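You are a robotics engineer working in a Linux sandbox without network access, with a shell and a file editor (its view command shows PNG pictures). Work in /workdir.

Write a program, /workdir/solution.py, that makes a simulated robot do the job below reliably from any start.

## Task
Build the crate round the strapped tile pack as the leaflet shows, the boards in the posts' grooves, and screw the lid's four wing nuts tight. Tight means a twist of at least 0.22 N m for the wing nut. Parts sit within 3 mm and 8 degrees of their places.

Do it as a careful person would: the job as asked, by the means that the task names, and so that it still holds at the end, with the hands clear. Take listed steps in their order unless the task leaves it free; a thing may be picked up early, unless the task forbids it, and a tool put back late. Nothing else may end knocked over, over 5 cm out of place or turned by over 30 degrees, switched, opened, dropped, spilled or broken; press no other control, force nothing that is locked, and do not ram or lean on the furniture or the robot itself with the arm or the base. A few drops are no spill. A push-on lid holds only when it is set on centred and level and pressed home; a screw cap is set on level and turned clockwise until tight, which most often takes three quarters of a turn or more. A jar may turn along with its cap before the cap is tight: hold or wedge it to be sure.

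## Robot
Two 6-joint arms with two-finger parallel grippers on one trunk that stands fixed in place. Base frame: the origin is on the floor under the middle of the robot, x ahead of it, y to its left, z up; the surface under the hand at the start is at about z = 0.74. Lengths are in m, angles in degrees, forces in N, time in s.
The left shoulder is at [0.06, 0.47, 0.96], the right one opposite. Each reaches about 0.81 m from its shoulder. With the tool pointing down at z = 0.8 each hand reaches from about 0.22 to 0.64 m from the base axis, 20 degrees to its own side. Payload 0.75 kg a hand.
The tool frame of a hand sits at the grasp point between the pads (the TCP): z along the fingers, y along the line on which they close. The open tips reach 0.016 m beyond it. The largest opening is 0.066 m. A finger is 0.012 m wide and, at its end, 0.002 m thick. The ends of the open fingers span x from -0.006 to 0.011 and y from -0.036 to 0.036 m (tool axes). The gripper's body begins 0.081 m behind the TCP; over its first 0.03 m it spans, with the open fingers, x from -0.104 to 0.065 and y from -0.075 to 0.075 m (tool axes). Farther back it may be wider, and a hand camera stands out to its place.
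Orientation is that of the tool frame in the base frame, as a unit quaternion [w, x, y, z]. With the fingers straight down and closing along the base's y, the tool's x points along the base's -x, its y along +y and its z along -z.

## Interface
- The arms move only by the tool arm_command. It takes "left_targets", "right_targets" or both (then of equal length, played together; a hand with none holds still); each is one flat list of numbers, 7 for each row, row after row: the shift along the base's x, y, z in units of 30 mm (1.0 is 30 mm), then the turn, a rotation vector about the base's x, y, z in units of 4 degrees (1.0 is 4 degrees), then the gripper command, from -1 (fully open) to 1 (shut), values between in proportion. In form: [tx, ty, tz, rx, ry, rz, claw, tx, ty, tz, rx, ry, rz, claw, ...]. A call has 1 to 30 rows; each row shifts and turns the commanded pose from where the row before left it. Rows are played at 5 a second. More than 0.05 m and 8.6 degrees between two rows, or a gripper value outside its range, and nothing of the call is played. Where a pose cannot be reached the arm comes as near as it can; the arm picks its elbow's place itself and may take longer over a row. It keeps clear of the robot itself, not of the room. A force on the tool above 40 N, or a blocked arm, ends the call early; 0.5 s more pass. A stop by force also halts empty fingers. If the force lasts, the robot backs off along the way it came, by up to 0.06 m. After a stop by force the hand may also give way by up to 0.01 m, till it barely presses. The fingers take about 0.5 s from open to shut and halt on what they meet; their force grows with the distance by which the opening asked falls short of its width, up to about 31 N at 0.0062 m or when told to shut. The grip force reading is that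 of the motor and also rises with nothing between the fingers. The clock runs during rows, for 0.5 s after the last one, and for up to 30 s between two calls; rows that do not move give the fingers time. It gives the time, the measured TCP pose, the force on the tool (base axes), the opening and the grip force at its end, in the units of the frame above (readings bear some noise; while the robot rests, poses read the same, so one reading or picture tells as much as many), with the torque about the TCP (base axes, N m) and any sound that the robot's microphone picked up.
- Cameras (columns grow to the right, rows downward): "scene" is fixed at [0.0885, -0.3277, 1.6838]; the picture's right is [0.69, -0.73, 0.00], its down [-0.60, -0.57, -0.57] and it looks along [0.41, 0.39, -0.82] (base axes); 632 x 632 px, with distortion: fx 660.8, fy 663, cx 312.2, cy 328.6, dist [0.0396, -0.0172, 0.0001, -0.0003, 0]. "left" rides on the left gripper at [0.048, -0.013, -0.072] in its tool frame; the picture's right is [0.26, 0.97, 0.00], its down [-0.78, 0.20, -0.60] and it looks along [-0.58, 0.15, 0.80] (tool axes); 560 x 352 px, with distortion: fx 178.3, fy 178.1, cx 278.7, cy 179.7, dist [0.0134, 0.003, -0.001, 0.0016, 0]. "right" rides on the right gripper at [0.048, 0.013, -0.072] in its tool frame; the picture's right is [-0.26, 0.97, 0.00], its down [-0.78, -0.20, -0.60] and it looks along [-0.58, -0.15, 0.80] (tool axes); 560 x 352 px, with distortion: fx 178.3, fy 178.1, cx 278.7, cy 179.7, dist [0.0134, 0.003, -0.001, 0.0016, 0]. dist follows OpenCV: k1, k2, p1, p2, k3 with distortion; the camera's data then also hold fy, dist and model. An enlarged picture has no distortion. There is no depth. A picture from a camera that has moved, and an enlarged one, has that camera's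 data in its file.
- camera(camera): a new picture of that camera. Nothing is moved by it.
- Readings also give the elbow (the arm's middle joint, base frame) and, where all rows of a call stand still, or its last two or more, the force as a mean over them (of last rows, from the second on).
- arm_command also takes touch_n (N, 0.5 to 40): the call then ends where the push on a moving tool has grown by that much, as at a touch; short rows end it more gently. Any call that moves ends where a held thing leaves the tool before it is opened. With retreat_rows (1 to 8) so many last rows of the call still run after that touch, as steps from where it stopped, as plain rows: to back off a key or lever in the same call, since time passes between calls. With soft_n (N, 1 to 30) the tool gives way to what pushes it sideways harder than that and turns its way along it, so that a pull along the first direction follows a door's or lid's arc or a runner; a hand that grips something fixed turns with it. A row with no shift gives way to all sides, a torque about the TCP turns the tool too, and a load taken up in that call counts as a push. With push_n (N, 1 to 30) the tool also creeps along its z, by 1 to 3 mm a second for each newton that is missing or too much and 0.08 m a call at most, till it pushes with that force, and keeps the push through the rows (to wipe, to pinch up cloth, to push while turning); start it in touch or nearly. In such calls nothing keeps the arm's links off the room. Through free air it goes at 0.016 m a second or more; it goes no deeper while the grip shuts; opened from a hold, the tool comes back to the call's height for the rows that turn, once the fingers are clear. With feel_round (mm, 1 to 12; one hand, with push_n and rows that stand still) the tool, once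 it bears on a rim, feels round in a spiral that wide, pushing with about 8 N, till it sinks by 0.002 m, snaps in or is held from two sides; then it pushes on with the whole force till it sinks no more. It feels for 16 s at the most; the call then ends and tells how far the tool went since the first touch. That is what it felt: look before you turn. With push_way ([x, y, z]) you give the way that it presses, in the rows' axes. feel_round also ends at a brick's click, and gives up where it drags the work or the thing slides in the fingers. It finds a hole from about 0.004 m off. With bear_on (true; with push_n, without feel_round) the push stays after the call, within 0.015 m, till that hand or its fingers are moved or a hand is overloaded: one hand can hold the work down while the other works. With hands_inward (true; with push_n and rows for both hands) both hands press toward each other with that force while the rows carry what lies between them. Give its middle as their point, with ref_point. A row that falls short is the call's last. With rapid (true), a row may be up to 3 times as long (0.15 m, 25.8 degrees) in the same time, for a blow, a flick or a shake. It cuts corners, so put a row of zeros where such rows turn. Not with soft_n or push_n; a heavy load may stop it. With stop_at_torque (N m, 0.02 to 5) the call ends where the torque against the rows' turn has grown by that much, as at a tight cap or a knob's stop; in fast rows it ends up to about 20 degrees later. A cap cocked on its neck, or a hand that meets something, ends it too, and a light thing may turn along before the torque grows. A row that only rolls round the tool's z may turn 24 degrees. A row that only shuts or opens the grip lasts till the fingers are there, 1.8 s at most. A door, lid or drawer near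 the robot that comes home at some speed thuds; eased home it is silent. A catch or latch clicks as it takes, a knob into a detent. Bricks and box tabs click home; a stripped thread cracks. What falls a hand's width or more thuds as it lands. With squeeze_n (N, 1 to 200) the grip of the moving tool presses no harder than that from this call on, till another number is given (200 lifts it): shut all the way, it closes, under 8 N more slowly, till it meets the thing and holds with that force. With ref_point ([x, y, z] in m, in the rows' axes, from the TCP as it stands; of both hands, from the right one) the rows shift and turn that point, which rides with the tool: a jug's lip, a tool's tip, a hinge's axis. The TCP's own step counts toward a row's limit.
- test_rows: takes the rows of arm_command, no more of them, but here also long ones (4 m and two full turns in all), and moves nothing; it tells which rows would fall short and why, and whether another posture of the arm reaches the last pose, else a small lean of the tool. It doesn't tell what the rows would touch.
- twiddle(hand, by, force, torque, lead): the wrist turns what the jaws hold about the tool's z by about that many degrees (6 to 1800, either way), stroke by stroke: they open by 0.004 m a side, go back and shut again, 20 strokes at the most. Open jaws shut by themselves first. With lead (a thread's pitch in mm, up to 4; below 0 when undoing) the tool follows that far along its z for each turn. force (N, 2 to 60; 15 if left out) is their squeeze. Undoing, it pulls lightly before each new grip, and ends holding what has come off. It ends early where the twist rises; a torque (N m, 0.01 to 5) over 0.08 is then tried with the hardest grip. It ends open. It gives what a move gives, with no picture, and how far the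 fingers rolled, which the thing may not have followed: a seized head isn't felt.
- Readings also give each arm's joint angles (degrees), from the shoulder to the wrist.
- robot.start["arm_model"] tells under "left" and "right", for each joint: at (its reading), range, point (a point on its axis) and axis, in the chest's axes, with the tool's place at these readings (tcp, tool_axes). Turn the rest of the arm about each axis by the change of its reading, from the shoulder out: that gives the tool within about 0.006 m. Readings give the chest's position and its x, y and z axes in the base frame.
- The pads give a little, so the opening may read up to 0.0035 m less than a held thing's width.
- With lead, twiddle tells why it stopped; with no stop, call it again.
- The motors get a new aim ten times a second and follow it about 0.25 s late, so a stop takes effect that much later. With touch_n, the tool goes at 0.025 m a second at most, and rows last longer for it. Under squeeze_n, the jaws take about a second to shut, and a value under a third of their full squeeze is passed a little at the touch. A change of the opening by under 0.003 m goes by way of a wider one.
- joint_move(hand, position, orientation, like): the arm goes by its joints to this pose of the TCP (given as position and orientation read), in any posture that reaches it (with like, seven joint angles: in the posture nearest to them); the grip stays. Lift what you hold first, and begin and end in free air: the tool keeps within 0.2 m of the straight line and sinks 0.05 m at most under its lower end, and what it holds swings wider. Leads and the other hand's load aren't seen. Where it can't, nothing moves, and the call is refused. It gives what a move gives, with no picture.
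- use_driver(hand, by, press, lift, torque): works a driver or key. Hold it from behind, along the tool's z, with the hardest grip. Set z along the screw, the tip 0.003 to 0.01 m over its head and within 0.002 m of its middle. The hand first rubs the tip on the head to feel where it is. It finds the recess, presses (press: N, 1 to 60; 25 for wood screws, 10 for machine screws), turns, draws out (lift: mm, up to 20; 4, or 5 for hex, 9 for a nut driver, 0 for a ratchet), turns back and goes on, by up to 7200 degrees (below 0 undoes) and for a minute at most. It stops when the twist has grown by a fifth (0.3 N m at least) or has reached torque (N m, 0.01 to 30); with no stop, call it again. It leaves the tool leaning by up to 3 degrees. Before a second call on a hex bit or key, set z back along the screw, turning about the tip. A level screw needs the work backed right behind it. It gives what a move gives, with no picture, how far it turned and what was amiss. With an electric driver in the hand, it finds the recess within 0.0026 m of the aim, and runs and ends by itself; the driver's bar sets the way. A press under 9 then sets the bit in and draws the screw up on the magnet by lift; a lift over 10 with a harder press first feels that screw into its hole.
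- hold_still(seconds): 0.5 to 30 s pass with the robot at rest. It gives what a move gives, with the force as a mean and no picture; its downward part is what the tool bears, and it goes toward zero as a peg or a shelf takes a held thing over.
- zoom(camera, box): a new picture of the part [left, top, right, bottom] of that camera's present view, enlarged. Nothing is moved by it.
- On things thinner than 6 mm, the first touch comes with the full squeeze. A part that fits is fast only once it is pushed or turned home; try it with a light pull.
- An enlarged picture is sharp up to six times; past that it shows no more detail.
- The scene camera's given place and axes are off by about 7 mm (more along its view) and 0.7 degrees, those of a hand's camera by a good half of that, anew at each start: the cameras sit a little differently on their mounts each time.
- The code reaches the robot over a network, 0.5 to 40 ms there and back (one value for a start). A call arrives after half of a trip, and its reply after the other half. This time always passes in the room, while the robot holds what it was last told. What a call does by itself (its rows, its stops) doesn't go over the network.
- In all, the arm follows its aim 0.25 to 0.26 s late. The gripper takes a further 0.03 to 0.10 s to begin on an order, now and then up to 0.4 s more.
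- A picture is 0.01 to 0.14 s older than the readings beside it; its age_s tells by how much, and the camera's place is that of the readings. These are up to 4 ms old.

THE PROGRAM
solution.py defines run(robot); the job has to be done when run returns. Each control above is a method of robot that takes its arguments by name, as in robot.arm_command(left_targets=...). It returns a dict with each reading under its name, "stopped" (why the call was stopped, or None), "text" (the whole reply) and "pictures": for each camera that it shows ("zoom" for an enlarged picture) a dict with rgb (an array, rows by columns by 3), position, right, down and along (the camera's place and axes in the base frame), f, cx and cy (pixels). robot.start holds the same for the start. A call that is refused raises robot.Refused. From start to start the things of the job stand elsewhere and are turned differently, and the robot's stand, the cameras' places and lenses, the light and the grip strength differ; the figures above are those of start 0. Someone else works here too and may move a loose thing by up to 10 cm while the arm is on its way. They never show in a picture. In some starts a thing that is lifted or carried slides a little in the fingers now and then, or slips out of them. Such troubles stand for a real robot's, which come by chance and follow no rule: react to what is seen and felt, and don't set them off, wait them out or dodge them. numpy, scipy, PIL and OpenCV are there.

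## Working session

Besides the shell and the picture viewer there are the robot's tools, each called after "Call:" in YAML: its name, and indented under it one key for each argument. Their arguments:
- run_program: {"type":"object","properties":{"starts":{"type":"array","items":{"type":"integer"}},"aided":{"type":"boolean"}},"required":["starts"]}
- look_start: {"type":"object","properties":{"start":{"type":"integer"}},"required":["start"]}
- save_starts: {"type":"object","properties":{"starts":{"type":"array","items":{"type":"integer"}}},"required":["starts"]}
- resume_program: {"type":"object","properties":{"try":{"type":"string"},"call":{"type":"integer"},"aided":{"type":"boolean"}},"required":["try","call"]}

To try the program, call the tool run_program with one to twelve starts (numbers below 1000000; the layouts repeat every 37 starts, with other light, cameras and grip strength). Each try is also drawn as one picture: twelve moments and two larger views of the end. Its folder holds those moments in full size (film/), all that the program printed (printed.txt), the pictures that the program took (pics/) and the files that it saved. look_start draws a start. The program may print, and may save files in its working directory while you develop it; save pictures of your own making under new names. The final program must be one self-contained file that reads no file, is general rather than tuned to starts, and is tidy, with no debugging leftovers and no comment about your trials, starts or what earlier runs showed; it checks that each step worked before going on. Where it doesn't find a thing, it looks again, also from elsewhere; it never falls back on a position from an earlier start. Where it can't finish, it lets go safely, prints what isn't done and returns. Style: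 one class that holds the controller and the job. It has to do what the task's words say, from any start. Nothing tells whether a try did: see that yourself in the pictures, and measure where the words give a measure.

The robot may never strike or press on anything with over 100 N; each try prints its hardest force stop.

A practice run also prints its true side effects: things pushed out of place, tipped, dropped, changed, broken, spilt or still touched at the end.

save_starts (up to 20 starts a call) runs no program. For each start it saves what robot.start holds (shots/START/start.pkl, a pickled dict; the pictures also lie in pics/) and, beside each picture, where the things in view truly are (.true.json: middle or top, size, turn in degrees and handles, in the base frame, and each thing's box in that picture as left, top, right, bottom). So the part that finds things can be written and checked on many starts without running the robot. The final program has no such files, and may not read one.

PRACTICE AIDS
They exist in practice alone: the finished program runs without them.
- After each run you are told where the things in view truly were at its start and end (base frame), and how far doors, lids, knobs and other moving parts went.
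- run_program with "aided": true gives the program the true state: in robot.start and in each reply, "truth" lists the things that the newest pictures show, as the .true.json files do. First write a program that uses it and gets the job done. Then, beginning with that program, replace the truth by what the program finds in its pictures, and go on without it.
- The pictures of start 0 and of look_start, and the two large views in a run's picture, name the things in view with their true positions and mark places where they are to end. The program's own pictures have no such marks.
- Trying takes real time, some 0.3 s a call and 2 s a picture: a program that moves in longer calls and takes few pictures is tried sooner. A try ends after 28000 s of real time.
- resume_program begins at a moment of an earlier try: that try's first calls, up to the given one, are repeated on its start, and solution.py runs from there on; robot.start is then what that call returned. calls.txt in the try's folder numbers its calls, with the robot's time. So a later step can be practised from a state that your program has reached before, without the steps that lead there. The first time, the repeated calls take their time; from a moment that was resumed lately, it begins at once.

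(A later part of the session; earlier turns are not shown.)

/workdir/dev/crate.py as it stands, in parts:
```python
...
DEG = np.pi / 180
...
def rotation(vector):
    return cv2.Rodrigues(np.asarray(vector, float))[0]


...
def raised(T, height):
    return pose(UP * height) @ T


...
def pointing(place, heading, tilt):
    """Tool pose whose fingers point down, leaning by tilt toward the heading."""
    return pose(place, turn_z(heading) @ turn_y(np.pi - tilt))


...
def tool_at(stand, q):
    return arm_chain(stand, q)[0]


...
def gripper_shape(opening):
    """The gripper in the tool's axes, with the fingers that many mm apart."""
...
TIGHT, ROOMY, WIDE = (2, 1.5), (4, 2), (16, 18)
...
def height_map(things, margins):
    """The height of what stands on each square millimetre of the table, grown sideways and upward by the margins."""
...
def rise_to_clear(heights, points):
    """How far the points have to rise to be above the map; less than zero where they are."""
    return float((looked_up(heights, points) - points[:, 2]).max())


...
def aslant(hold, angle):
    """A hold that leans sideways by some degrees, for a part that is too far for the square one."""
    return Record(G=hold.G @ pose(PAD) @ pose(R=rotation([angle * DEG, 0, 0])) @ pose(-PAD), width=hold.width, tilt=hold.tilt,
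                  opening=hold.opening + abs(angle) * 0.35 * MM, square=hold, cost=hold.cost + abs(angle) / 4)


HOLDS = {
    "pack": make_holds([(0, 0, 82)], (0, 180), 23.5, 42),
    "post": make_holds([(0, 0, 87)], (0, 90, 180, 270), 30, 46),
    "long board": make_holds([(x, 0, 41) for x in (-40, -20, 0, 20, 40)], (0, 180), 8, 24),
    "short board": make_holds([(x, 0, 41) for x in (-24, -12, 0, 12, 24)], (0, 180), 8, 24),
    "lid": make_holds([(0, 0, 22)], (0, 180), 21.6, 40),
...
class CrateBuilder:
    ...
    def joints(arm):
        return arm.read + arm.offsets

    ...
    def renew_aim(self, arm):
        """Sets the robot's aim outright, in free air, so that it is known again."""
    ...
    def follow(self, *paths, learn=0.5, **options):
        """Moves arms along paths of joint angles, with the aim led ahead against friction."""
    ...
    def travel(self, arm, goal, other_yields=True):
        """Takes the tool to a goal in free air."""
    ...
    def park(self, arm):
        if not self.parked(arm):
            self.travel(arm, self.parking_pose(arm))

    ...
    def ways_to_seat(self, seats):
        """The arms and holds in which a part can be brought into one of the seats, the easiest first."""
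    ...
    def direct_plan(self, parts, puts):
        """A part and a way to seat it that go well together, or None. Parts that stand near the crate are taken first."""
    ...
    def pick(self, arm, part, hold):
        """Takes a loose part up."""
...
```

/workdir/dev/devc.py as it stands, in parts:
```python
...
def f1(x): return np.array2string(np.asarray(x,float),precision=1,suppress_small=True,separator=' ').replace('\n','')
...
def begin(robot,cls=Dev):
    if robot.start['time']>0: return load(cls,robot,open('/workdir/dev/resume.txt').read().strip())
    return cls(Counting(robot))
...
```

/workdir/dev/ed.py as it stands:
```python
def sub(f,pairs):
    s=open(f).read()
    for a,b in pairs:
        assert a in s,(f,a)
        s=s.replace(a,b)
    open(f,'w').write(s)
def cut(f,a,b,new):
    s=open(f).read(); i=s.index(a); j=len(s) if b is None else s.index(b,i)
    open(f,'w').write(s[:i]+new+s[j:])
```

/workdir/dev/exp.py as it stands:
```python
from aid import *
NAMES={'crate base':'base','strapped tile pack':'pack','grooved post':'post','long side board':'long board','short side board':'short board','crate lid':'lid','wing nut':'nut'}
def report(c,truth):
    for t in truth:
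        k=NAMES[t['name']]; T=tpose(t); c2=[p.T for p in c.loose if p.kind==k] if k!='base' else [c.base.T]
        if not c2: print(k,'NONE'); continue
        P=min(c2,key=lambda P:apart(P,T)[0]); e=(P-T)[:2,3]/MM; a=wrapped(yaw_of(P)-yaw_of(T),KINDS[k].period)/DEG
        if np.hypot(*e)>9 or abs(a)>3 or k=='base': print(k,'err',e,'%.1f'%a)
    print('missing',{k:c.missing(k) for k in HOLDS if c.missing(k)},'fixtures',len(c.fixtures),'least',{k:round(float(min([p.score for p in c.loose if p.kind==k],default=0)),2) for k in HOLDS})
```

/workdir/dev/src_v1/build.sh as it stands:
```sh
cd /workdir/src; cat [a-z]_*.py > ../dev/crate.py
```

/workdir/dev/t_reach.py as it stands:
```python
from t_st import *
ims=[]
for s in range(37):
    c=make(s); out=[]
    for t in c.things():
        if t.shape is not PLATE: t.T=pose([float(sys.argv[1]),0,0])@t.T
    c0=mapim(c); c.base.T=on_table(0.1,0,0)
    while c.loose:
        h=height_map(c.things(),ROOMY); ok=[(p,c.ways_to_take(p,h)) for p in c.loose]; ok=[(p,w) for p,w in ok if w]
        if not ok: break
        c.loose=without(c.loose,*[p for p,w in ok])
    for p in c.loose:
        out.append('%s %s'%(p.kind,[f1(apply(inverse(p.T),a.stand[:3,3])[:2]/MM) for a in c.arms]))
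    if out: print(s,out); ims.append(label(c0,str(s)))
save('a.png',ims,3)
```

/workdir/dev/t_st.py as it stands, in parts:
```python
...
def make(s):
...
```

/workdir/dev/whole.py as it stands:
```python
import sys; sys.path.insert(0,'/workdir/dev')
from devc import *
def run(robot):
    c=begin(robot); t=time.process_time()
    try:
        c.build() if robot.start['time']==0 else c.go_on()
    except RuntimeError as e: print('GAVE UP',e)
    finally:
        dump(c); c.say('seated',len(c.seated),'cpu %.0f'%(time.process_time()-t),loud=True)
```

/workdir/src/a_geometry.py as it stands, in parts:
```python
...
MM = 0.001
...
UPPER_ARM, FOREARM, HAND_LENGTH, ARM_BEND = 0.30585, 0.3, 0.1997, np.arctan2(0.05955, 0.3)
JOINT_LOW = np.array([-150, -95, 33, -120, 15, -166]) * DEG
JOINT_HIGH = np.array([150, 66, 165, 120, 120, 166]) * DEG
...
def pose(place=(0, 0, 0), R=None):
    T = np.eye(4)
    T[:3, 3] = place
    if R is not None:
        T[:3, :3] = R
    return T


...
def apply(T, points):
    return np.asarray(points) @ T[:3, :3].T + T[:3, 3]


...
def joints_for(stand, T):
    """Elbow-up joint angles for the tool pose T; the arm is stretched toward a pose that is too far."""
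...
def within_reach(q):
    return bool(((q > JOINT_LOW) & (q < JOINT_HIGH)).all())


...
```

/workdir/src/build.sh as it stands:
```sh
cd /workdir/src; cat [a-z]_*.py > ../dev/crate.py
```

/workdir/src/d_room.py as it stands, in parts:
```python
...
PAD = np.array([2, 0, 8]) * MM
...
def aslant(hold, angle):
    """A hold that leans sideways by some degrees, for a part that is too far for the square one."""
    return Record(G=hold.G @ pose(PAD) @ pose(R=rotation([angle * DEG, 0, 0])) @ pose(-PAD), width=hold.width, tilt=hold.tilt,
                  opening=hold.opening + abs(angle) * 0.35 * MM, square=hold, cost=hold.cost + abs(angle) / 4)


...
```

Call:
run_program:
  starts: [10]

```text
start 10: the program ran to its end; ended at 42 s after 23 calls; force stops 0; side effects: none; picture: runs/033_start10/film.png
truly, at the start (base frame, m): crate base middle [0.288, -0.018, 0.815], turned 84.0 degrees; strapped tile pack middle [0.513, 0.381, 0.79], turned 6.0 degrees; grooved post middle [0.309, 0.151, 0.792], turned -102.0 degrees; grooved post middle [0.337, 0.266, 0.792], turned -144.0 degrees; grooved post middle [0.558, 0.097, 0.792], turned -120.0 degrees; grooved post middle [0.255, 0.135, 0.792], turned 94.0 degrees; long side board middle [0.424, 0.242, 0.774], turned -70.0 degrees; long side board middle [0.462, 0.256, 0.774], turned -70.0 degrees; long side board middle [0.499, 0.269, 0.774], turned -70.0 degrees; long side board middle [0.537, 0.282, 0.774], turned -70.0 degrees; short side board middle [0.361, -0.321, 0.774], turned 12.0 degrees; short side board middle [0.352, -0.282, 0.774], turned 12.0 degrees; short side board middle [0.344, -0.243, 0.774], turned 12.0 degrees; short side board middle [0.335, -0.204, 0.774],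 turned 12.0 degrees; crate lid middle [0.476, -0.036, 0.756], turned 92.0 degrees; wing nut middle [0.483, -0.3, 0.75], turned 30.0 degrees
truly, at the end (base frame, m): crate base middle [0.288, -0.018, 0.815], turned 84.0 degrees; strapped tile pack middle [0.513, 0.381, 0.79], turned 6.0 degrees; grooved post middle [0.309, 0.151, 0.792], turned -102.0 degrees; grooved post middle [0.337, 0.266, 0.792], turned -144.0 degrees; grooved post middle [0.558, 0.097, 0.792], turned -120.0 degrees; grooved post middle [0.255, 0.135, 0.792], turned 94.0 degrees; long side board middle [0.424, 0.242, 0.774], turned -70.0 degrees; long side board middle [0.462, 0.256, 0.774], turned -70.0 degrees; long side board middle [0.499, 0.269, 0.774], turned -70.0 degrees; long side board middle [0.537, 0.282, 0.774], turned -70.0 degrees; short side board middle [0.361, -0.321, 0.774], turned 12.0 degrees; short side board middle [0.352, -0.282, 0.774], turned 12.0 degrees; short side board middle [0.344, -0.243, 0.774], turned 12.0 degrees; short side board middle [0.335, -0.204, 0.774], turned 12.0 degrees; crate lid middle [0.476, -0.036, 0.756], turned 92.0 degrees; wing nut middle [0.483, -0.3, 0.75], turned 30.0 degrees
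40 [-0.1 42.5 40.2 -0.  97.4 -0.1] [-0.2 -0.7 -0.7] aim [ 0.1 39.5 40.6  0.1 96.8  0.2] time: 11.5 left_position: [0.604, 0.4693, 0.9793] left_orientation: [-0.001, -0.001, 1.0, 0.0] left_
33 [  0.1  46.2  33.1  -0.  100.5   0.1] [0.1 0.7 0.5] aim [  0.2  43.2  33.5   0.2 100.2   0.2] time: 14.9 left_position: [0.613, 0.4707, 0.9805] left_orientation: [0.001, 0.0, 1.0, 0.0] left_cont
28 [  0.1  49.1  27.6  -0.1 103.3   0. ] [-0.1  0.5  0.4] aim [  0.2  45.9  28.4   0.2 102.6   0.2] time: 16.7 left_position: [0.6175, 0.4705, 0.9804] left_orientation: [0.0, -0.001, 1.0, -0.001] left
24 [ -0.1  50.7  24.6   0.1 104.5   0.1] [ 0.3 -0.5  0. ] aim [  0.1  47.8  24.8   0.3 104.2   0.2] time: 18.4 left_position: [0.6209, 0.4695, 0.98] left_orientation: [0.002, 0.001, 1.0, 0.001] left_c
20 [  0.   54.4  17.5  -0.1 108.3   0. ] [ 0.4 -0.1 -0.7] aim [  0.1  50.2  20.2   0.2 106.7   0.1] time: 20.1 left_position: [0.6231, 0.4699, 0.9793] left_orientation: [-0.002, 0.0, 1.0, -0.001] left
17 [  0.2  54.6  18.8  -0.2 106.8   0.1] [ 2.1  1.5 -9. ] aim [  0.2  50.6  20.9   0.1 105.4   0. ] time: 27.4 left_position: [0.6259, 0.4715, 0.971] left_orientation: [-0.002, -0.001, 1.0, -0.002] le
14 [  0.   55.8  15.5   0.  109.4  -0.1] [-1.   0.1 -4.1] aim [  0.1  53.9  14.5   0.1 109.6   0.1] time: 34.4 left_position: [0.6234, 0.4701, 0.9759] left_orientation: [-0.005, -0.001, 1.0, 0.0] left
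12 [  0.   55.9  16.3  -0.1 109.5  -0.1] [-3.  -0.1 -8.7] aim [  0.1  56.2  14.2   0.1 110.2   0.1] time: 41.6 left_position: [0.6216, 0.4699, 0.9713] left_orientation: [-0.014, -0.001, 1.0, 0.0] left
```

```bash
cd /workdir/dev; sed -i 's/\[-150, -95, 33, -120/[-150, -95, 28, -120/' ../src/a_geometry.py; sh ../src/build.sh; python3 - <<'E'
from t_st import *
for s in (3,25):
    c=make(s); p=[p for p in c.loose if p.kind=='lid'][0]; p.T=pose([0.012,0,0])@p.T; arm=c.arms[1]
    h=height_map([p],ROOMY)
    for hold in HOLDS['lid']:
        if hold.tilt<10: continue
        o=[]
        for a in (-19,-13,-8,-4,0,4,8,13,19):
            H=aslant(hold,a); q=joints_for(arm.stand,p.T@H.G)
            o.append('%s%3.0f'%('+' if within_reach(q) else '-',rise_to_clear(h,apply(p.T@H.G,gripper_shape(round(H.opening/MM)).points))/MM))
        print(s,hold.tilt,o)
E
```

```text
3 10 ['-  5', '-  2', '-  0', '- -2', '- -3', '- -2', '+  0', '+  2', '+  5']
3 20 ['-  5', '-  3', '-  1', '- -1', '- -2', '- -1', '+  1', '+  3', '+  5']
3 30 ['-  5', '-  3', '-  1', '- -1', '- -2', '- -1', '+  1', '+  3', '+  5']
3 40 ['-  4', '-  2', '-  1', '- -1', '- -2', '- -1', '+  1', '+  2', '+  4']
3 50 ['-  3', '-  1', '-  0', '- -1', '- -2', '- -1', '-  0', '+  1', '+  3']
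3 60 ['-  9', '-  6', '-  5', '-  1', '- -2', '-  1', '-  5', '-  6', '+  9']
3 10 ['+  5', '+  2', '-  0', '- -2', '- -3', '- -2', '-  0', '-  2', '-  5']
3 20 ['+  5', '-  3', '-  1', '- -1', '- -2', '- -1', '-  1', '-  3', '-  5']
3 30 ['-  5', '-  3', '-  1', '- -1', '- -2', '- -1', '-  1', '-  3', '-  5']
3 40 ['-  4', '-  2', '-  1', '- -1', '- -2', '- -1', '-  1', '-  2', '-  4']
3 50 ['-  3', '-  1', '-  0', '- -1', '- -2', '- -1', '-  0', '-  1', '-  3']
3 60 ['-  9', '-  6', '-  5', '-  1', '- -2', '-  1', '-  5', '-  6', '-  9']
25 10 ['-  5', '-  2', '-  0', '- -2', '- -3', '- -2', '-  0', '-  2', '+  5']
25 20 ['-  5', '-  3', '-  1', '- -1', '- -2', '- -1', '-  1', '+  3', '+  5']
25 30 ['-  5', '-  3', '-  1', '- -1', '- -2', '- -1', '+  1', '+  3', '+  5']
25 40 ['-  4', '-  2', '-  1', '- -1', '- -2', '- -1', '+  1', '+  2', '+  4']
25 50 ['-  3', '-  1', '-  0', '- -1', '- -2', '- -1', '+  0', '+  1', '+  3']
25 60 ['-  9', '-  6', '-  5', '-  1', '- -2', '-  1', '+  5', '+  6', '+  9']
25 10 ['-  5', '-  2', '-  0', '- -2', '- -3', '- -2', '-  0', '-  2', '-  5']
25 20 ['-  5', '-  3', '-  1', '- -1', '- -2', '- -1', '-  1', '-  3', '-  5']
25 30 ['-  5', '-  3', '-  1', '- -1', '- -2', '- -1', '-  1', '-  3', '-  5']
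25 40 ['-  4', '-  2', '-  1', '- -1', '- -2', '- -1', '-  1', '-  2', '-  4']
25 50 ['-  3', '-  1', '-  0', '- -1', '- -2', '- -1', '-  0', '-  1', '-  3']
25 60 ['-  9', '-  6', '-  5', '-  1', '- -2', '-  1', '-  5', '-  6', '-  9']
```

```bash
cd /workdir/dev; python3 - <<'E'
from ed import *
sub('../src/d_room.py',[('''    return Record(G=hold.G @ pose(PAD) @ pose(R=rotation([angle * DEG, 0, 0])) @ pose(-PAD), width=hold.width, tilt=hold.tilt,
                  opening=hold.opening + abs(angle) * 0.35 * MM, square=hold, cost=hold.cost + abs(angle) / 4)
''','''    G = raised(hold.G @ pose(PAD, rotation([angle * DEG, 0, 0])) @ pose(-PAD), min(abs(angle) * 0.3, 4) * MM)
    return Record(G=G, width=hold.width, opening=hold.opening + abs(angle) * 0.35 * MM, tilt=hold.tilt, square=hold,
                  cost=hold.cost + abs(angle) / 4)
''')])
E
sh ../src/build.sh; python3 t_reach.py 0.012; cp whole.py ../solution.py
```

```text
Traceback (most recent call last):
  File "/workdir/dev/t_reach.py", line 15, in <module>
    save('a.png',ims,3)
    ~~~~^^^^^^^^^^^^^^^
  File "/workdir/dev/aid.py", line 11, in save
    h=max(i.shape[0] for i in ims); w=max(i.shape[1] for i in ims)
ValueError: max() iterable argument is empty
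```

Call:
run_program:
  starts: [14,26]

```text
start 14: the program ran to its end; ended at 1289 s after 1065 calls; force stops 0; side effects: cr lid is still touched; picture: runs/034_start14/film.png
truly, at the start (base frame, m): crate base middle [0.556, 0.111, 0.815], turned 94.0 degrees; strapped tile pack middle [0.558, 0.531, 0.79], turned -30.0 degrees; grooved post middle [0.374, 0.357, 0.792], turned -50.0 degrees; grooved post middle [0.429, 0.507, 0.792], turned 178.0 degrees; grooved post middle [0.313, 0.263, 0.792], turned 11.0 degrees; grooved post middle [0.419, 0.68, 0.792], turned 14.0 degrees; long side board middle [0.481, 0.362, 0.774], turned -121.0 degrees; long side board middle [0.515, 0.341, 0.774], turned -121.0 degrees; long side board middle [0.549, 0.321, 0.774], turned -121.0 degrees; long side board middle [0.584, 0.3, 0.774], turned -121.0 degrees; short side board middle [0.297, -0.166, 0.774], turned -23.0 degrees; short side board middle [0.313, -0.13, 0.774], turned -23.0 degrees; short side board middle [0.329, -0.093, 0.774], turned -23.0 degrees; short side board middle [0.344, -0.056, 0.774], turned -23.0 degrees; crate lid middle [0.509, -0.136, 0.756], turned -1.0 degrees; wing nut middle [0.704, -0.268, 0.75], turned -20.0 degrees
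truly, at the end (base frame, m): crate base middle [0.318, 0.125, 0.815], turned 90.0 degrees; strapped tile pack middle [0.317, 0.126, 0.818], turned 89.0 degrees; grooved post middle [0.262, 0.05, 0.82], turned 0.0 degrees; grooved post middle [0.373, 0.201, 0.82], turned 179.0 degrees; grooved post middle [0.263, 0.201, 0.82], turned -91.0 degrees; grooved post middle [0.372, 0.05, 0.82], turned 92.0 degrees; long side board middle [0.371, 0.126, 0.794], turned -91.0 degrees; long side board middle [0.371, 0.126, 0.846], turned -90.0 degrees; long side board middle [0.262, 0.127, 0.794], turned 89.0 degrees; long side board middle [0.262, 0.127, 0.846], turned -90.0 degrees; short side board middle [0.317, 0.201, 0.846], turned 180.0 degrees; short side board middle [0.317, 0.05, 0.846], turned 180.0 degrees; short side board middle [0.318, 0.201, 0.794], turned 180.0 degrees; short side board middle [0.316, 0.05, 0.794], turned 180.0 degrees; crate lid middle [0.316, 0.123, 0.926], turned 90.0 degrees; wing nut middle [0.704, -0.268, 0.75], turned -20.0 degrees
983 1186s TROUBLE the crate is not where it was ['<lambda>', 'fill_seat', 'enter', 'measure']
1010 1220s TROUBLE the crate is not where it was ['<lambda>', 'fill_seat', 'enter', 'measure']
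1037 1254s TROUBLE the crate is not where it was ['<lambda>', 'fill_seat', 'enter', 'measure']
1065 1289s TROUBLE the crate is not where it was ['<lambda>', 'fill_seat', 'enter', 'measure']
GAVE UP the crate is not where it was
1065 1289s seated 13 cpu 64

start 26: the program ran to its end; ended at 249 s after 212 calls; force stops 4, the hardest at 40 N; side effects: cr pack is still touched; picture: runs/034_start26/film.png
truly, at the start (base frame, m): crate base middle [0.507, -0.04, 0.815], turned 26.0 degrees; strapped tile pack middle [0.588, 0.297, 0.79], turned -21.0 degrees; grooved post middle [0.285, 0.246, 0.792], turned -133.0 degrees; grooved post middle [0.268, -0.008, 0.792], turned 109.0 degrees; grooved post middle [0.34, 0.031, 0.792], turned -127.0 degrees; grooved post middle [0.345, 0.319, 0.792], turned 154.0 degrees; long side board middle [0.407, 0.161, 0.774], turned -91.0 degrees; long side board middle [0.447, 0.16, 0.774], turned -91.0 degrees; long side board middle [0.487, 0.16, 0.774], turned -91.0 degrees; long side board middle [0.527, 0.159, 0.774], turned -91.0 degrees; short side board middle [0.367, -0.316, 0.774], turned 34.0 degrees; short side board middle [0.344, -0.283, 0.774], turned 34.0 degrees; short side board middle [0.322, -0.25, 0.774], turned 34.0 degrees; short side board middle [0.3, -0.216, 0.774], turned 34.0 degrees; crate lid middle [0.522, -0.268, 0.756], turned -88.0 degrees; wing nut middle [0.446, -0.469, 0.75], turned 113.0 degrees
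truly, at the end (base frame, m): crate base middle [0.296, -0.028, 0.815], turned 89.0 degrees; strapped tile pack middle [0.574, 0.306, 0.9], turned -4.0 degrees; grooved post middle [0.285, 0.246, 0.792], turned -133.0 degrees; grooved post middle [0.461, 0.447, 0.792], turned -151.0 degrees; grooved post middle [0.46, 0.322, 0.792], turned -91.0 degrees; grooved post middle [0.345, 0.319, 0.792], turned 154.0 degrees; long side board middle [0.407, 0.161, 0.774], turned -91.0 degrees; long side board middle [0.447, 0.16, 0.774], turned -91.0 degrees; long side board middle [0.487, 0.16, 0.774], turned -91.0 degrees; long side board middle [0.527, 0.159, 0.774], turned -91.0 degrees; short side board middle [0.367, -0.316, 0.774], turned 34.0 degrees; short side board middle [0.344, -0.283, 0.774], turned 34.0 degrees; short side board middle [0.322, -0.25, 0.774], turned 34.0 degrees; short side board middle [0.3, -0.216, 0.774], turned 34.0 degrees; crate lid middle [0.522, -0.268, 0.756], turned -88.0 degrees; wing nut middle [0.446, -0.469, 0.75], turned 113.0 degrees
206 242s TROUBLE the left arm was stopped on its way ['<lambda>', 'fill_seat', 'enter', 'travel']
208 245s TROUBLE the left arm was stopped on its way ['recover', 'set_down', 'travel']
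210 247s TROUBLE the left arm was stopped on its way ['recover', 'set_down', 'travel']
212 249s TROUBLE the left arm was stopped on its way ['recover', 'set_down', 'travel']
GAVE UP the left arm was stopped on its way
212 249s seated 0 cpu 23
```

```bash
cd /workdir/runs; grep -v "stock\|  over" 034_start26/log.txt | cut -c1-220; tail -12 034_start26/calls.txt | cut -c1-300; echo; grep -v "stock\|  over" 034_start14/log.txt | cut -c1-220 | head -24
```

```text
23 35s left 10 err max 1.3
45 70s right 10 err max 3.0
132 125s front 0.238
132 125s STATION [512.1 -37.5  25.9] [302.1 -27.5  90.9] cost 4.1 ['post', 'post'] [((0.075, 0.055), '0.7'), ((-0.075, -0.055), '0.0')] front 0.238
132 125s RELAY post left tilt 0 [272.3  -6.5] [463. 450.] cost 1.3
134 128s refit post [ 0.1 -0.2  0.1][-0.1 -0.1  0.1] 0.68/0.66/328
139 135s refit post [0.2 0.  0.6][-0.2  0.1  0.6] 0.65/0.61/444
140 137s grasp [ 0.3 -0.4  0.2]
141 138s shut 28.8
143 140s grip left [ 0.2 -0.5 -0.2][-0.3 -0.3 -0.1] 0.65/0.60/355
146 147s grip left [-0.1 -0.6 -0. ][-0.3  0.  -0.2] 0.69/0.60/355
152 155s refit post [0.4 0.2 1.2][ 0.   0.1 -0.1] 0.66/0.62/444
152 155s RELAY post left tilt 0 [344.2  33.4] [463. 325.] cost 1.4
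155 160s refit post [-0.   0.2  0.9][0.1 0.2 0.4] 0.81/0.70/323
159 165s refit post [-0.5  0.3 -0.2][0.2 0.2 0.2] 0.74/0.64/321
160 168s grasp [-0.7  0.1  0.2]
161 169s shut 29.3
163 171s grip left [-0.5  0.5  0.1][ 0.   0.1 -0.2] 0.69/0.55/234
165 177s grip left [-0.5 -0.   0. ][ 0.   0.1 -0.1] 0.71/0.64/234
171 184s refit post [ 0.1 -0.4  1.3][0.1 0.1 0.2] 0.76/0.71/321
175 194s refit base [ 0.  -0.   0.8][ 0.1  0.2 -0. ] 0.69/0.61/527
178 197s refit base [-0.4  0.6 -0.1][ 0.1  0.2 -0. ] 0.69/0.61/549
179 199s grasp [-1.1 -0.3 -2.2]
180 200s shut 7.3
181 200s refit base [-1.   0.4 -1.2][-0.   0.1  0.2] 0.72/0.66/1069
183 202s refit base [-0.1 -0.  -0.3][-0.1  0.  -0. ] 0.70/0.65/1085
184 204s grasp [-0.1  0.8  0.8]
185 205s shut 7.3
191 216s refit base [1.6 1.9 0.6][ 0.1  0.1 -1.3] 0.73/0.57/529
191 216s PLAN pack left tilt 0 [ 0.  0. 28.] from [591.3 300. ] short 0 cost 2.9
194 223s refit pack [-1.1 -0.4  1.1][-0.2  0.5  0.1] 0.60/0.52/291
197 226s refit pack [-0.9  0.  -0. ][-0.   0.5 -0.1] 0.62/0.54/297
198 228s grasp [-1.1 -0.1 -2. ]
199 229s shut 23.8
202 232s grip left [ 0.5 -0.2  2.4][-0.1  0.1 -0.1] 0.69/0.59/169
206 242s stopped stopped in row 7 (left hand): the force on the tool passed its limit at 40 N (the readings are from after the stop); the commanded pose is now the measured one
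206 242s TROUBLE the left arm was stopped on its way ['<lambda>', 'fill_seat', 'enter', 'travel']
208 245s stopped stopped in row 7 (left hand): the force on the tool passed its limit at 40 N (the readings are from after the stop); the commanded pose is now the measured one
208 245s TROUBLE the left arm was stopped on its way ['recover', 'set_down', 'travel']
210 247s stopped stopped in row 6 (left hand): the force on the tool passed its limit at 40 N (the readings are from after the stop); the commanded pose is now the measured one
210 247s TROUBLE the left arm was stopped on its way ['recover', 'set_down', 'travel']
212 249s stopped stopped in row 6 (left hand): the force on the tool passed its limit at 40 N (the readings are from after the stop); the commanded pose is now the measured one
212 249s TROUBLE the left arm was stopped on its way ['recover', 'set_down', 'travel']
212 249s seated 0 cpu 23
201 232.5 s arm_command
202 232.5 s zoom
203 233.6 s arm_command
204 239.0 s arm_command
205 240.1 s arm_command
206 242.0 s arm_command
207 242.7 s joint_move
208 244.6 s arm_command
209 245.3 s joint_move
210 246.9 s arm_command
211 247.7 s joint_move
212 249.3 s arm_command

25 39s left 10 err max 2.3
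46 75s right 10 err max 3.4
108 126s front 0.246
108 126s STATION [567.9 116.9 -85.8] [327.9 126.9 -90.8] cost 3.5 [] [((-0.075, -0.055), '0.0'), ((0.075, -0.055), '0.9')] front 0.246
111 136s refit base [0.3 0.5 0.3][ 0.1 -0.   0. ] 0.69/0.62/776
113 137s refit base [ 0.1  0.2 -0. ][ 0.1  0.  -0.1] 0.68/0.59/775
114 140s grasp [ 0.2  1.4 -0.5]
115 140s shut 7.1
116 140s refit base [0.  1.  1.3][ 0.  0. -0.] 0.71/0.69/808
122 149s refit base [-0.   0.1 -0.1][0. 0. 0.] 0.70/0.67/820
123 151s grasp [-2.4  0.3 -0. ]
124 152s shut 7.
130 163s refit base [-1.7  1.7  0.2][ 0.1 -0.1  0.7] 0.70/0.63/775
130 163s PLAN pack left tilt 0 [ 0.  0. 28.] from [566.3 536.5] short 0 cost 2.5
133 168s refit pack [-1.6  1.2  0.9][ 0.9  0.6 -0.1] 0.78/0.58/313
137 174s refit pack [-1.1  1.6 -0.2][1.  0.7 0. ] 0.77/0.62/295
138 176s grasp [0.5 0.  0.2]
139 177s shut 23.6
142 180s grip left [0.5 0.4 0.2][ 0.3 -0.1 -0.1] 0.71/0.62/185
148 197s grip left [-2.4 -0.8 -4.2][-0.2  1.5  0. ] 0.64/0.45/226
152 197s measure [ 0.2  0.2 -0.4][ 0.2 -0.2  0.1] 0.66/2304 | [ 1.9  0.3 -0.9][-0.  -0.8 -0. ] 0.57/648 cam [-1.9 -0.1  0. ][-0.   0.1 -0.1]
152 197s align [[3.3 1.4 7. ] [3.3 1.8 7.5]]
158 201s measure [-0.1  0.2 -0.1][-0.4 -0.1 -0.1] 0.69/2243 | [ 1.2 -0.7 -0.3][-0.  -0.7  0.2] 0.60/636 cam [-2.3  0.7  0.3][ 0.2 -0.   0.2]
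158 201s align [[ 0.9 -0.9  3.4] [ 0.9 -0.5  4.8]]
```

View /workdir/runs/034_start26/film.png

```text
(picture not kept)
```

```bash
cd /workdir; echo /workdir/runs/034_start26/ck/191.pkl > dev/resume.txt; cat > solution.py <<'E'
import sys; sys.path.insert(0,'/workdir/dev')
from devc import *
def run(robot):
    c=begin(robot); arm=c.arms[0]
    part=[p for p in c.loose if p.kind=='pack'][0]
    plan=c.direct_plan([part],c.ways_to_seat(STEPS[0][1])); c.pick(arm,part,plan.take.hold); c.park(c.arms[1])
    print('q',f1(c.joints(arm)/DEG),f1(arm.offsets/DEG))
    def at(q2):
        d=np.sqrt(UPPER_ARM**2+FOREARM**2+2*UPPER_ARM*FOREARM*np.cos(q2*DEG-ARM_BEND))
        q=joints_for(arm.stand,pointing([0.06+np.sqrt(d*d-0.24**2),0.47,1.0],0,0)); return q
    c.travel(arm,tool_at(arm.stand,at(60)))
    for low in (40,33,28,25):
        for step in (2,5,10):
            o=[]
            for a,b in ((60,low),(low,60)):
                if not arm.aim_known: c.renew_aim(arm)
                q=c.joints(arm); path=np.linspace(q,at(b),int(abs(q[2]/DEG-b)/step)+2)[1:]
                st=c.follow((arm,path)); o.append(('STOP ' if st else '')+'q2 %.0f F %s'%(arm.read[2]/DEG,f1(c.robot.last['left_contact_force'])))
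            print(low,step,o)
    for low in (40,33,28):
        c.follow((arm,np.linspace(c.joints(arm),at(low),20)))
        for j,dq,n in ((1,-10,4),(1,10,4),(0,-20,7),(0,20,7)):
            if not arm.aim_known: c.renew_aim(arm)
            q=c.joints(arm); e=q.copy(); e[j]+=dq*DEG; e[4]-=dq*DEG*(j==1)
            st=c.follow((arm,np.linspace(q,e,n+1)[1:])); print(low,j,dq,'STOP' if st else '',f1(c.robot.last['left_contact_force']))
E
```

```text
(no output)
```

Call:
resume_program:
  try: "034_start26"
  call: 191

```text
start 26: the program crashed; ended at 243 s after 15 calls; force stops 1, the hardest at 40 N; side effects: cr pack is still touched; picture: runs/035_start26/film.png
truly, at the start (base frame, m): crate base middle [0.507, -0.04, 0.815], turned 26.0 degrees; strapped tile pack middle [0.588, 0.297, 0.79], turned -21.0 degrees; grooved post middle [0.285, 0.246, 0.792], turned -133.0 degrees; grooved post middle [0.268, -0.008, 0.792], turned 109.0 degrees; grooved post middle [0.34, 0.031, 0.792], turned -127.0 degrees; grooved post middle [0.345, 0.319, 0.792], turned 154.0 degrees; long side board middle [0.407, 0.161, 0.774], turned -91.0 degrees; long side board middle [0.447, 0.16, 0.774], turned -91.0 degrees; long side board middle [0.487, 0.16, 0.774], turned -91.0 degrees; long side board middle [0.527, 0.159, 0.774], turned -91.0 degrees; short side board middle [0.367, -0.316, 0.774], turned 34.0 degrees; short side board middle [0.344, -0.283, 0.774], turned 34.0 degrees; short side board middle [0.322, -0.25, 0.774], turned 34.0 degrees; short side board middle [0.3, -0.216, 0.774], turned 34.0 degrees; crate lid middle [0.522, -0.268, 0.756], turned -88.0 degrees; wing nut middle [0.446, -0.469, 0.75], turned 113.0 degrees
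truly, at the end (base frame, m): crate base middle [0.295, -0.029, 0.815], turned 90.0 degrees; strapped tile pack middle [0.572, 0.318, 0.89], turned -19.0 degrees; grooved post middle [0.285, 0.246, 0.792], turned -133.0 degrees; grooved post middle [0.462, 0.447, 0.792], turned -150.0 degrees; grooved post middle [0.461, 0.322, 0.792], turned -91.0 degrees; grooved post middle [0.345, 0.319, 0.792], turned 154.0 degrees; long side board middle [0.407, 0.161, 0.774], turned -91.0 degrees; long side board middle [0.447, 0.16, 0.774], turned -91.0 degrees; long side board middle [0.487, 0.16, 0.774], turned -91.0 degrees; long side board middle [0.527, 0.159, 0.774], turned -91.0 degrees; short side board middle [0.367, -0.316, 0.774], turned 34.0 degrees; short side board middle [0.344, -0.283, 0.774], turned 34.0 degrees; short side board middle [0.322, -0.25, 0.774], turned 34.0 degrees; short side board middle [0.3, -0.216, 0.774], turned 34.0 degrees; crate lid middle [0.522, -0.268, 0.756], turned -88.0 degrees; wing nut middle [0.446, -0.469, 0.75], turned 113.0 degrees
q [-17.7  50.5  51.9  -0.2  81.4   2.7] [-0.4  0.2 -0.1  1.8 -0.5 -0.8]
Traceback (most recent call last):
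  File "solution.py", line 11, in run
    c.travel(arm,tool_at(arm.stand,at(60)))
    ~~~~~~~~^^^^^^^^^^^^^^^^^^^^^^^^^^^^^^^
  File "/workdir/dev/crate.py", line 1027, in travel
    raise RuntimeError("the %s arm was stopped on its way" % arm.hand)
RuntimeError: the left arm was stopped on its way
```

```bash
cd /workdir/runs; grep -v "stock\|  over" 034_start14/log.txt | cut -c1-200 | grep -v "^[0-9]* [0-9]*s \(measure\|refit\|down\|shut\)" | sed -n '15,400p' | cut -c1-110
```

```text
200 254s align [[-0.4 -0.8  3.9] [-0.4 -0.8  3.9]]
207 260s align [[-0.2 -0.2  3.6] [-0.2 -0.7  3.2]]
212 262s align [[-1.1 -0.  -0.2] [-1.1 -0.7 -1.9]]
219 267s align [[-0.7 -0.3  2.2] [-0.7 -0.4  2.4]]
233 285s align [[-0.4  1.2  2.6] [-0.4  1.6  2.7]]
243 296s align [[0.2 0.2 3.9] [0.2 0.6 4. ]]
248 298s align [[ 0.6 -0.7 -6.6] [ 0.6 -0.8 -6.3]]
255 302s seated [ 1.2 -0.3 -0.1][-0.4 -0.4 -0.3] 0.62
255 302s PLAN post left tilt 0 [-75. -55.  28.] from [324.7 266.7] short 0 cost 1.4
265 318s grasp [-0.1  0.4  0. ]
268 321s grip left [-0.1 -0.6  0.5][-0.5  0.   0.1] 0.83/0.61/161
272 330s grip left [ 0.  -0.6 -0. ][-0.4 -0.   0.1] 0.79/0.48/161
276 330s align [[ 0.   1.9 17.1]]
288 345s align [[ 0.5 -0.1  4.1]]
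293 347s align [[ 0.7  0.4 -5.4]]
302 356s seated [-0.5  0.5  0.2][0.1 0.1 0.3] 0.65
302 356s PLAN post left tilt 0 [ 75. -55.  28.] from [384.7 362.2] short 0 cost 2.4
310 370s grasp [ 1.   0.3 -0.4]
313 373s grip left [0.8 0.6 1.1][ 0.1 -0.6  0.1] 0.82/0.56/165
316 380s grip left [0.7 0.1 0.1][ 0.1 -0.5  0.1] 0.81/0.72/165
320 380s align [[ 0.7  1.6 16. ]]
329 389s align [[-0.1 -0.5  2.7]]
334 391s align [[ 0.3 -0.3 -5.6]]
343 401s seated [-0.4 -0.6 -0. ][-0.1 -0.1 -0. ] 0.67
343 401s PLAN post left tilt 0 [-75.  55.  28.] from [437.8 511.8] short 0 cost 2.5
351 416s grasp [-0.2 -0.9 -0.2]
354 420s grip left [-1.  -0.1  0.7][-0.2  0.6 -0. ] 0.82/0.54/167
357 426s grip left [-0.9 -0.1  0.1][0.  0.6 0. ] 0.72/0.57/167
361 426s align [[ 0.5 -0.1 16.8]]
372 438s align [[-0.6  0.5  4.3]]
377 440s align [[-0.1  0.5 -6.3]]
386 450s seated [ 0.3 -0.   0.3][0.  0.1 0.2] 0.62
386 450s PLAN post left tilt 0 [75. 55. 28.] from [425.5 685.3] short 0 cost 3.2
394 463s grasp [-1.  -0.5 -0.2]
397 466s grip left [0.1 0.1 0.2][0.  0.1 0. ] 0.85/0.72/161
401 475s grip left [ 0.2  0.2 -2.7][ 0.  -0.  -0.1] 0.76/0.67/162
405 475s align [[ 3.8 -5.  15.9]]
417 489s align [[0.4 0.1 3. ]]
422 491s align [[ 0.  -0.1 -5.3]]
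431 501s seated [0.1 0.5 0.2][-0.1  0.1 -0.6] 0.65
431 501s PLAN short board left tilt 10 [75.  0. 28.] from [357.8 -51.9] short 42 cost 5.4
439 517s grasp [-0.1  0.8 -0.8]
443 521s grip left [-0.4 -0.2  1.1][-0.1 -0.1 -0. ] 0.43/0.00/165
449 543s grip left [-0.  -0.1 -0.3][-0.   0.2 -0. ] 0.50/0.00/165
453 543s align [[-2.7 -1.3 33. ] [-2.7 -1.6 32.5]]
467 560s align [[-0.4 -0.5  4.8] [-0.4 -1.1  4.7]]
479 575s align [[0.5 0.4 2.5] [0.5 0.4 2.6]]
484 577s align [[ 0.4 -0.2 -4.1] [ 0.4  0.  -4.2]]
492 586s seated [-0.5  0.9  0. ][1.4 0.1 0.6] 0.34
492 586s PLAN short board left tilt 20 [-75.   0.  28.] from [339.4 -90.2] short 45 cost 7.0
502 606s grasp [ 0.1 -1.5 -0.9]
506 610s grip left [ 0.1  0.5 -1.2][0.1 0.8 0. ] 0.44/0.00/166
513 634s grip left [-0.1  0.   1.9][ 0.  -0.7 -0. ] 0.43/0.00/164
517 634s align [[-4.4 -2.7 31.4] [-4.4 -1.4 32. ]]
529 648s align [[-0.3  0.2 -0.4] [-0.3 -0.2 -0.8]]
534 650s align [[ 0.1 -0.8 -6.2] [ 0.1 -0.5 -6.1]]
542 658s seated [ 0.1  2.  -0. ][ 2.2  0.3 -0.7] 0.49
542 658s PLAN long board left tilt 0 [ 0. 55. 28.] from [491.6 367.1] short 0 cost 2.5
550 674s grasp [ 0.5 -0.6 -1.5]
554 678s grip left [-0.2  0.5 -1.5][ 0.  -0.7  0. ] 0.50/0.00/123
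557 684s grip left [-0.3  0.2  0.4][ 0.   0.7 -0.1] 0.43/0.00/120
561 684s align [[-2.3 -3.3 29.2] [-2.4 -3.9 26.8]]
576 702s align [[-0.2 -0.1  3.5] [-0.2 -0.4  3.4]]
581 704s align [[-0.1  0.  -5.8] [-0.1  0.6 -6.4]]
590 716s seated [-0.2  0.4  0.4][-0.1  0.3  0. ] 0.47
590 716s PLAN long board left tilt 0 [  0. -55.  28.] from [559.9 326.5] short 0 cost 2.5
598 727s grasp [-0.   0.1 -1.9]
602 731s grip left [ 1.1 -0.3  2.4][-0.1  0.2  0.1] 0.50/0.00/117
606 743s grip left [-0.1  0.1 -0.6][ 0.1 -2.1  0.1] 0.37/0.00/118
610 743s align [[-4.7  3.4 24.3] [-4.7  5.4 24.3]]
622 757s align [[ 0.1 -0.   3.7] [ 0.1 -0.2  3.6]]
627 759s align [[ 0.2 -0.3 -5.7] [ 0.2 -0.1 -5.7]]
636 769s seated [-0.2 -0.6 -0.1][-0.4  0.1 -0.1] 0.48
636 769s PLAN short board right tilt 20 [75.  0. 80.] from [ 325.1 -128.9] short 0 cost 5.5
645 785s grasp [0.2 0.  1.1]
649 789s grip right [ 0.7 -0.2  1.3][-0.2 -0.3  0.1] 0.47/0.00/163
653 802s grip right [ 0.1 -0.1 -0.1][0.  0.1 0.1] 0.44/0.00/163
657 802s align [[-1.1 -5.1 29.1] [-1.1 -4.9 28.7]]
667 812s align [[ 0.1 -0.6  0.5] [ 0.1 -0.4  0.8]]
672 814s align [[ 0.7  0.  -6.4] [ 0.7  0.2 -6.6]]
680 821s seated [ 0.4 -0.1 -1.4][-0.4 -0.2 -0.2] 0.44
680 821s RELAY short board right tilt 0 [ 309.6 -165.5] [271. -50.] cost 2.4
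687 834s grasp [-0.4  1.   0.5]
691 839s grip right [0.3 0.2 0.6][ 0.2 -0.3 -0. ] 0.52/0.00/90
695 853s grip right [ 0.2  0.4 -1. ][-0.1 -0.2  0. ] 0.56/0.00/91
702 862s PLAN short board left tilt 0 [-75.   0.  80.] from [271.9 -49.2] short 0 cost 2.0
713 881s grasp [ 0.7 -1.9  0.3]
717 884s grip left [ 0.2 -0.3  1.9][-0.1  0.1 -0. ] 0.45/0.00/101
723 902s grip left [ 0.  -0.2  1. ][ 0.   0.1 -0. ] 0.59/0.00/99
727 902s align [[-0.5  1.9 29.4] [-0.6  1.2 31. ]]
737 913s align [[-0.6  0.2  3.8] [-0.6  0.4  3.6]]
742 915s align [[ 0.3  0.4 -6.9] [ 0.3  0.4 -7.1]]
750 921s seated [ 0.8  0.3 -0.5][ 0.8 -0.1  0. ] 0.50
750 921s PLAN long board left tilt 0 [ 0. 55. 80.] from [525.3 346.7] short 0 cost 2.5
758 935s grasp [ 2.1  0.  -0.9]
762 939s grip left [ 0.1  0.3 -1.3][-0.1 -0.8 -0. ] 0.55/0.00/123
766 945s grip left [-0.5  0.6 -0.5][ 0.1  0.1 -0. ] 0.39/0.00/124
770 945s align [[-0.  -4.8 29.2] [-0.1 -5.  25.9]]
783 961s align [[ 0.6 -0.6  4.8] [ 0.6 -0.8  4.5]]
795 975s align [[-0.3 -0.5  4.9] [-0.3 -0.3  4.8]]
800 977s align [[-0.   0.3 -6. ] [-0.   0.2 -6.2]]
808 984s seated [ 0.7 -1.5  0. ][-2.3 -0.4  0.2] 0.46
808 984s PLAN long board left tilt 0 [  0. -55.  80.] from [594.4 306.5] short 0 cost 2.6
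816 999s grasp [-0.5 -1.2 -0.6]
820 1003s grip left [-0.2 -0.4 -1.1][-0.3 -0.5 -0. ] 0.47/0.00/117
824 1011s grip left [ 0.8  0.1 -2.8][ 0.  -0.3 -0.1] 0.44/0.00/116
828 1011s align [[ 5.6  1.4 19.4] [ 5.6  1.  20.5]]
835 1016s align [[ 0.1 -0.2  4.7] [ 0.1  0.   4.2]]
840 1018s align [[ 0.2  0.3 -5.8] [ 0.2  0.5 -4.9]]
848 1025s seated [ 0.3 -0.  -1.5][-0.2 -0.   0.1] 0.38
848 1025s PLAN lid right tilt 30 [  0.   0. 132.] from [ 521.7 -131.3] short 0 cost 6.6
854 1034s grasp [-1.1  0.1  0.8]
857 1037s grip right [ 1.8  0.1 -0.3][0.1 0.1 0. ] 0.62/0.29/114
861 1047s grip right [-0.4  0.1  0.1][ 0.1 -0.1  0. ] 0.59/0.26/114
865 1047s align [[-4.4 -6.7 14.7] [-4.4 -7.7 15.9] [-3.7 -7.7 15.4] [-3.7 -6.7 14.2]]
878 1063s align [[-1.5  0.1  1.5] [-1.5 -0.5  4.6] [-1.1 -0.5  4.7] [-1.   0.1  1.7]]
887 1072s align [[-0.6  0.4  3. ] [-0.6  0.6  3.6] [-0.8  0.6  3.1] [-0.8  0.4  2.5]]
901 1090s align [[-1.1 -0.3  0.5] [-1.1  0.1  1.6] [-1.4  0.   0.6] [-1.4 -0.3 -0.5]]
912 1102s align [[-0.2  0.1  1.7] [-0.2  0.3  1.9] [-0.3  0.3  1.8] [-0.3  0.1  1.5]]
917 1104s align [[ 0.7  0.6 -5.5] [ 0.7  0.4 -0.8] [ 0.9  0.4 -1.6] [ 0.9  0.6 -6.3]]
931 1122s align [[-1.2  1.  -2.2] [-1.3  1.3 -1. ] [-1.5  1.3 -1.3] [-1.5  1.  -2.5]]
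945 1139s align [[-0.8 -1.3  2.1] [-0.8  1.   1.2] [-2.5  1.   1.8] [-2.5 -1.3  2.8]]
955 1150s align [[ 5.   0.   3. ] [ 4.9 -2.3  7.4] [ 6.7 -2.3  6.8] [ 6.7 -0.   2.4]]
969 1168s align [[ 0.4 -3.2  1.1] [ 0.4 -4.   3.4] [ 0.9 -4.   3.8] [ 1.  -3.2  1.5]]
983 1186s TROUBLE the crate is not where it was ['<lambda>', 'fill_seat', 'enter', 'measure']
987 1195s grip right [-1.1  0.3  2.4][-0.1 -2.3 -0.1] 0.32/0.16/129
995 1206s PLAN lid right tilt 30 [  0.   0. 132.] from [ 548.1 -123.5] short 0 cost 6.8
1001 1212s grasp [-1.4 -0.2  0.3]
1004 1214s grip right [ 0.8 -0.2 -0.1][-0.2 -0.1  0.1] 0.51/0.21/118
1006 1220s grip right [-0.1 -0.1  0. ][-0.2  0.1  0.1] 0.59/0.29/117
1010 1220s TROUBLE the crate is not where it was ['<lambda>', 'fill_seat', 'enter', 'measure']
1013 1228s grip right [ 0.2 -0.2 -0.1][-0.2 -0.1  0.1] 0.54/0.31/118
1020 1236s PLAN lid right tilt 30 [  0.   0. 132.] from [ 544. -125.] short 0 cost 6.8
1028 1245s grasp [-1.1  0.4 -0.8]
1031 1248s grip right [-0.2 -0.  -0. ][-0.   0.4  0.1] 0.54/0.29/119
1033 1254s grip right [-0.2  0.1  0. ][-0. -0.  0.] 0.62/0.27/119
1037 1254s TROUBLE the crate is not where it was ['<lambda>', 'fill_seat', 'enter', 'measure']
1041 1263s grip right [ 0.2 -0.  -0. ][-0.  -0.1  0.1] 0.54/0.30/118
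1048 1271s PLAN lid right tilt 30 [  0.   0. 132.] from [ 546.8 -125.2] short 0 cost 6.8
1056 1280s grasp [-1.4  0.2 -1.1]
1059 1283s grip right [ 1.5 -0.1  0.1][-0.2 -0.1  0. ] 0.54/0.30/116
1061 1289s grip right [-0.1 -0.   0. ][-0.2  0.   0. ] 0.61/0.27/116
1065 1289s TROUBLE the crate is not where it was ['<lambda>', 'fill_seat', 'enter', 'measure']
1065 1289s seated 13 cpu 64
```

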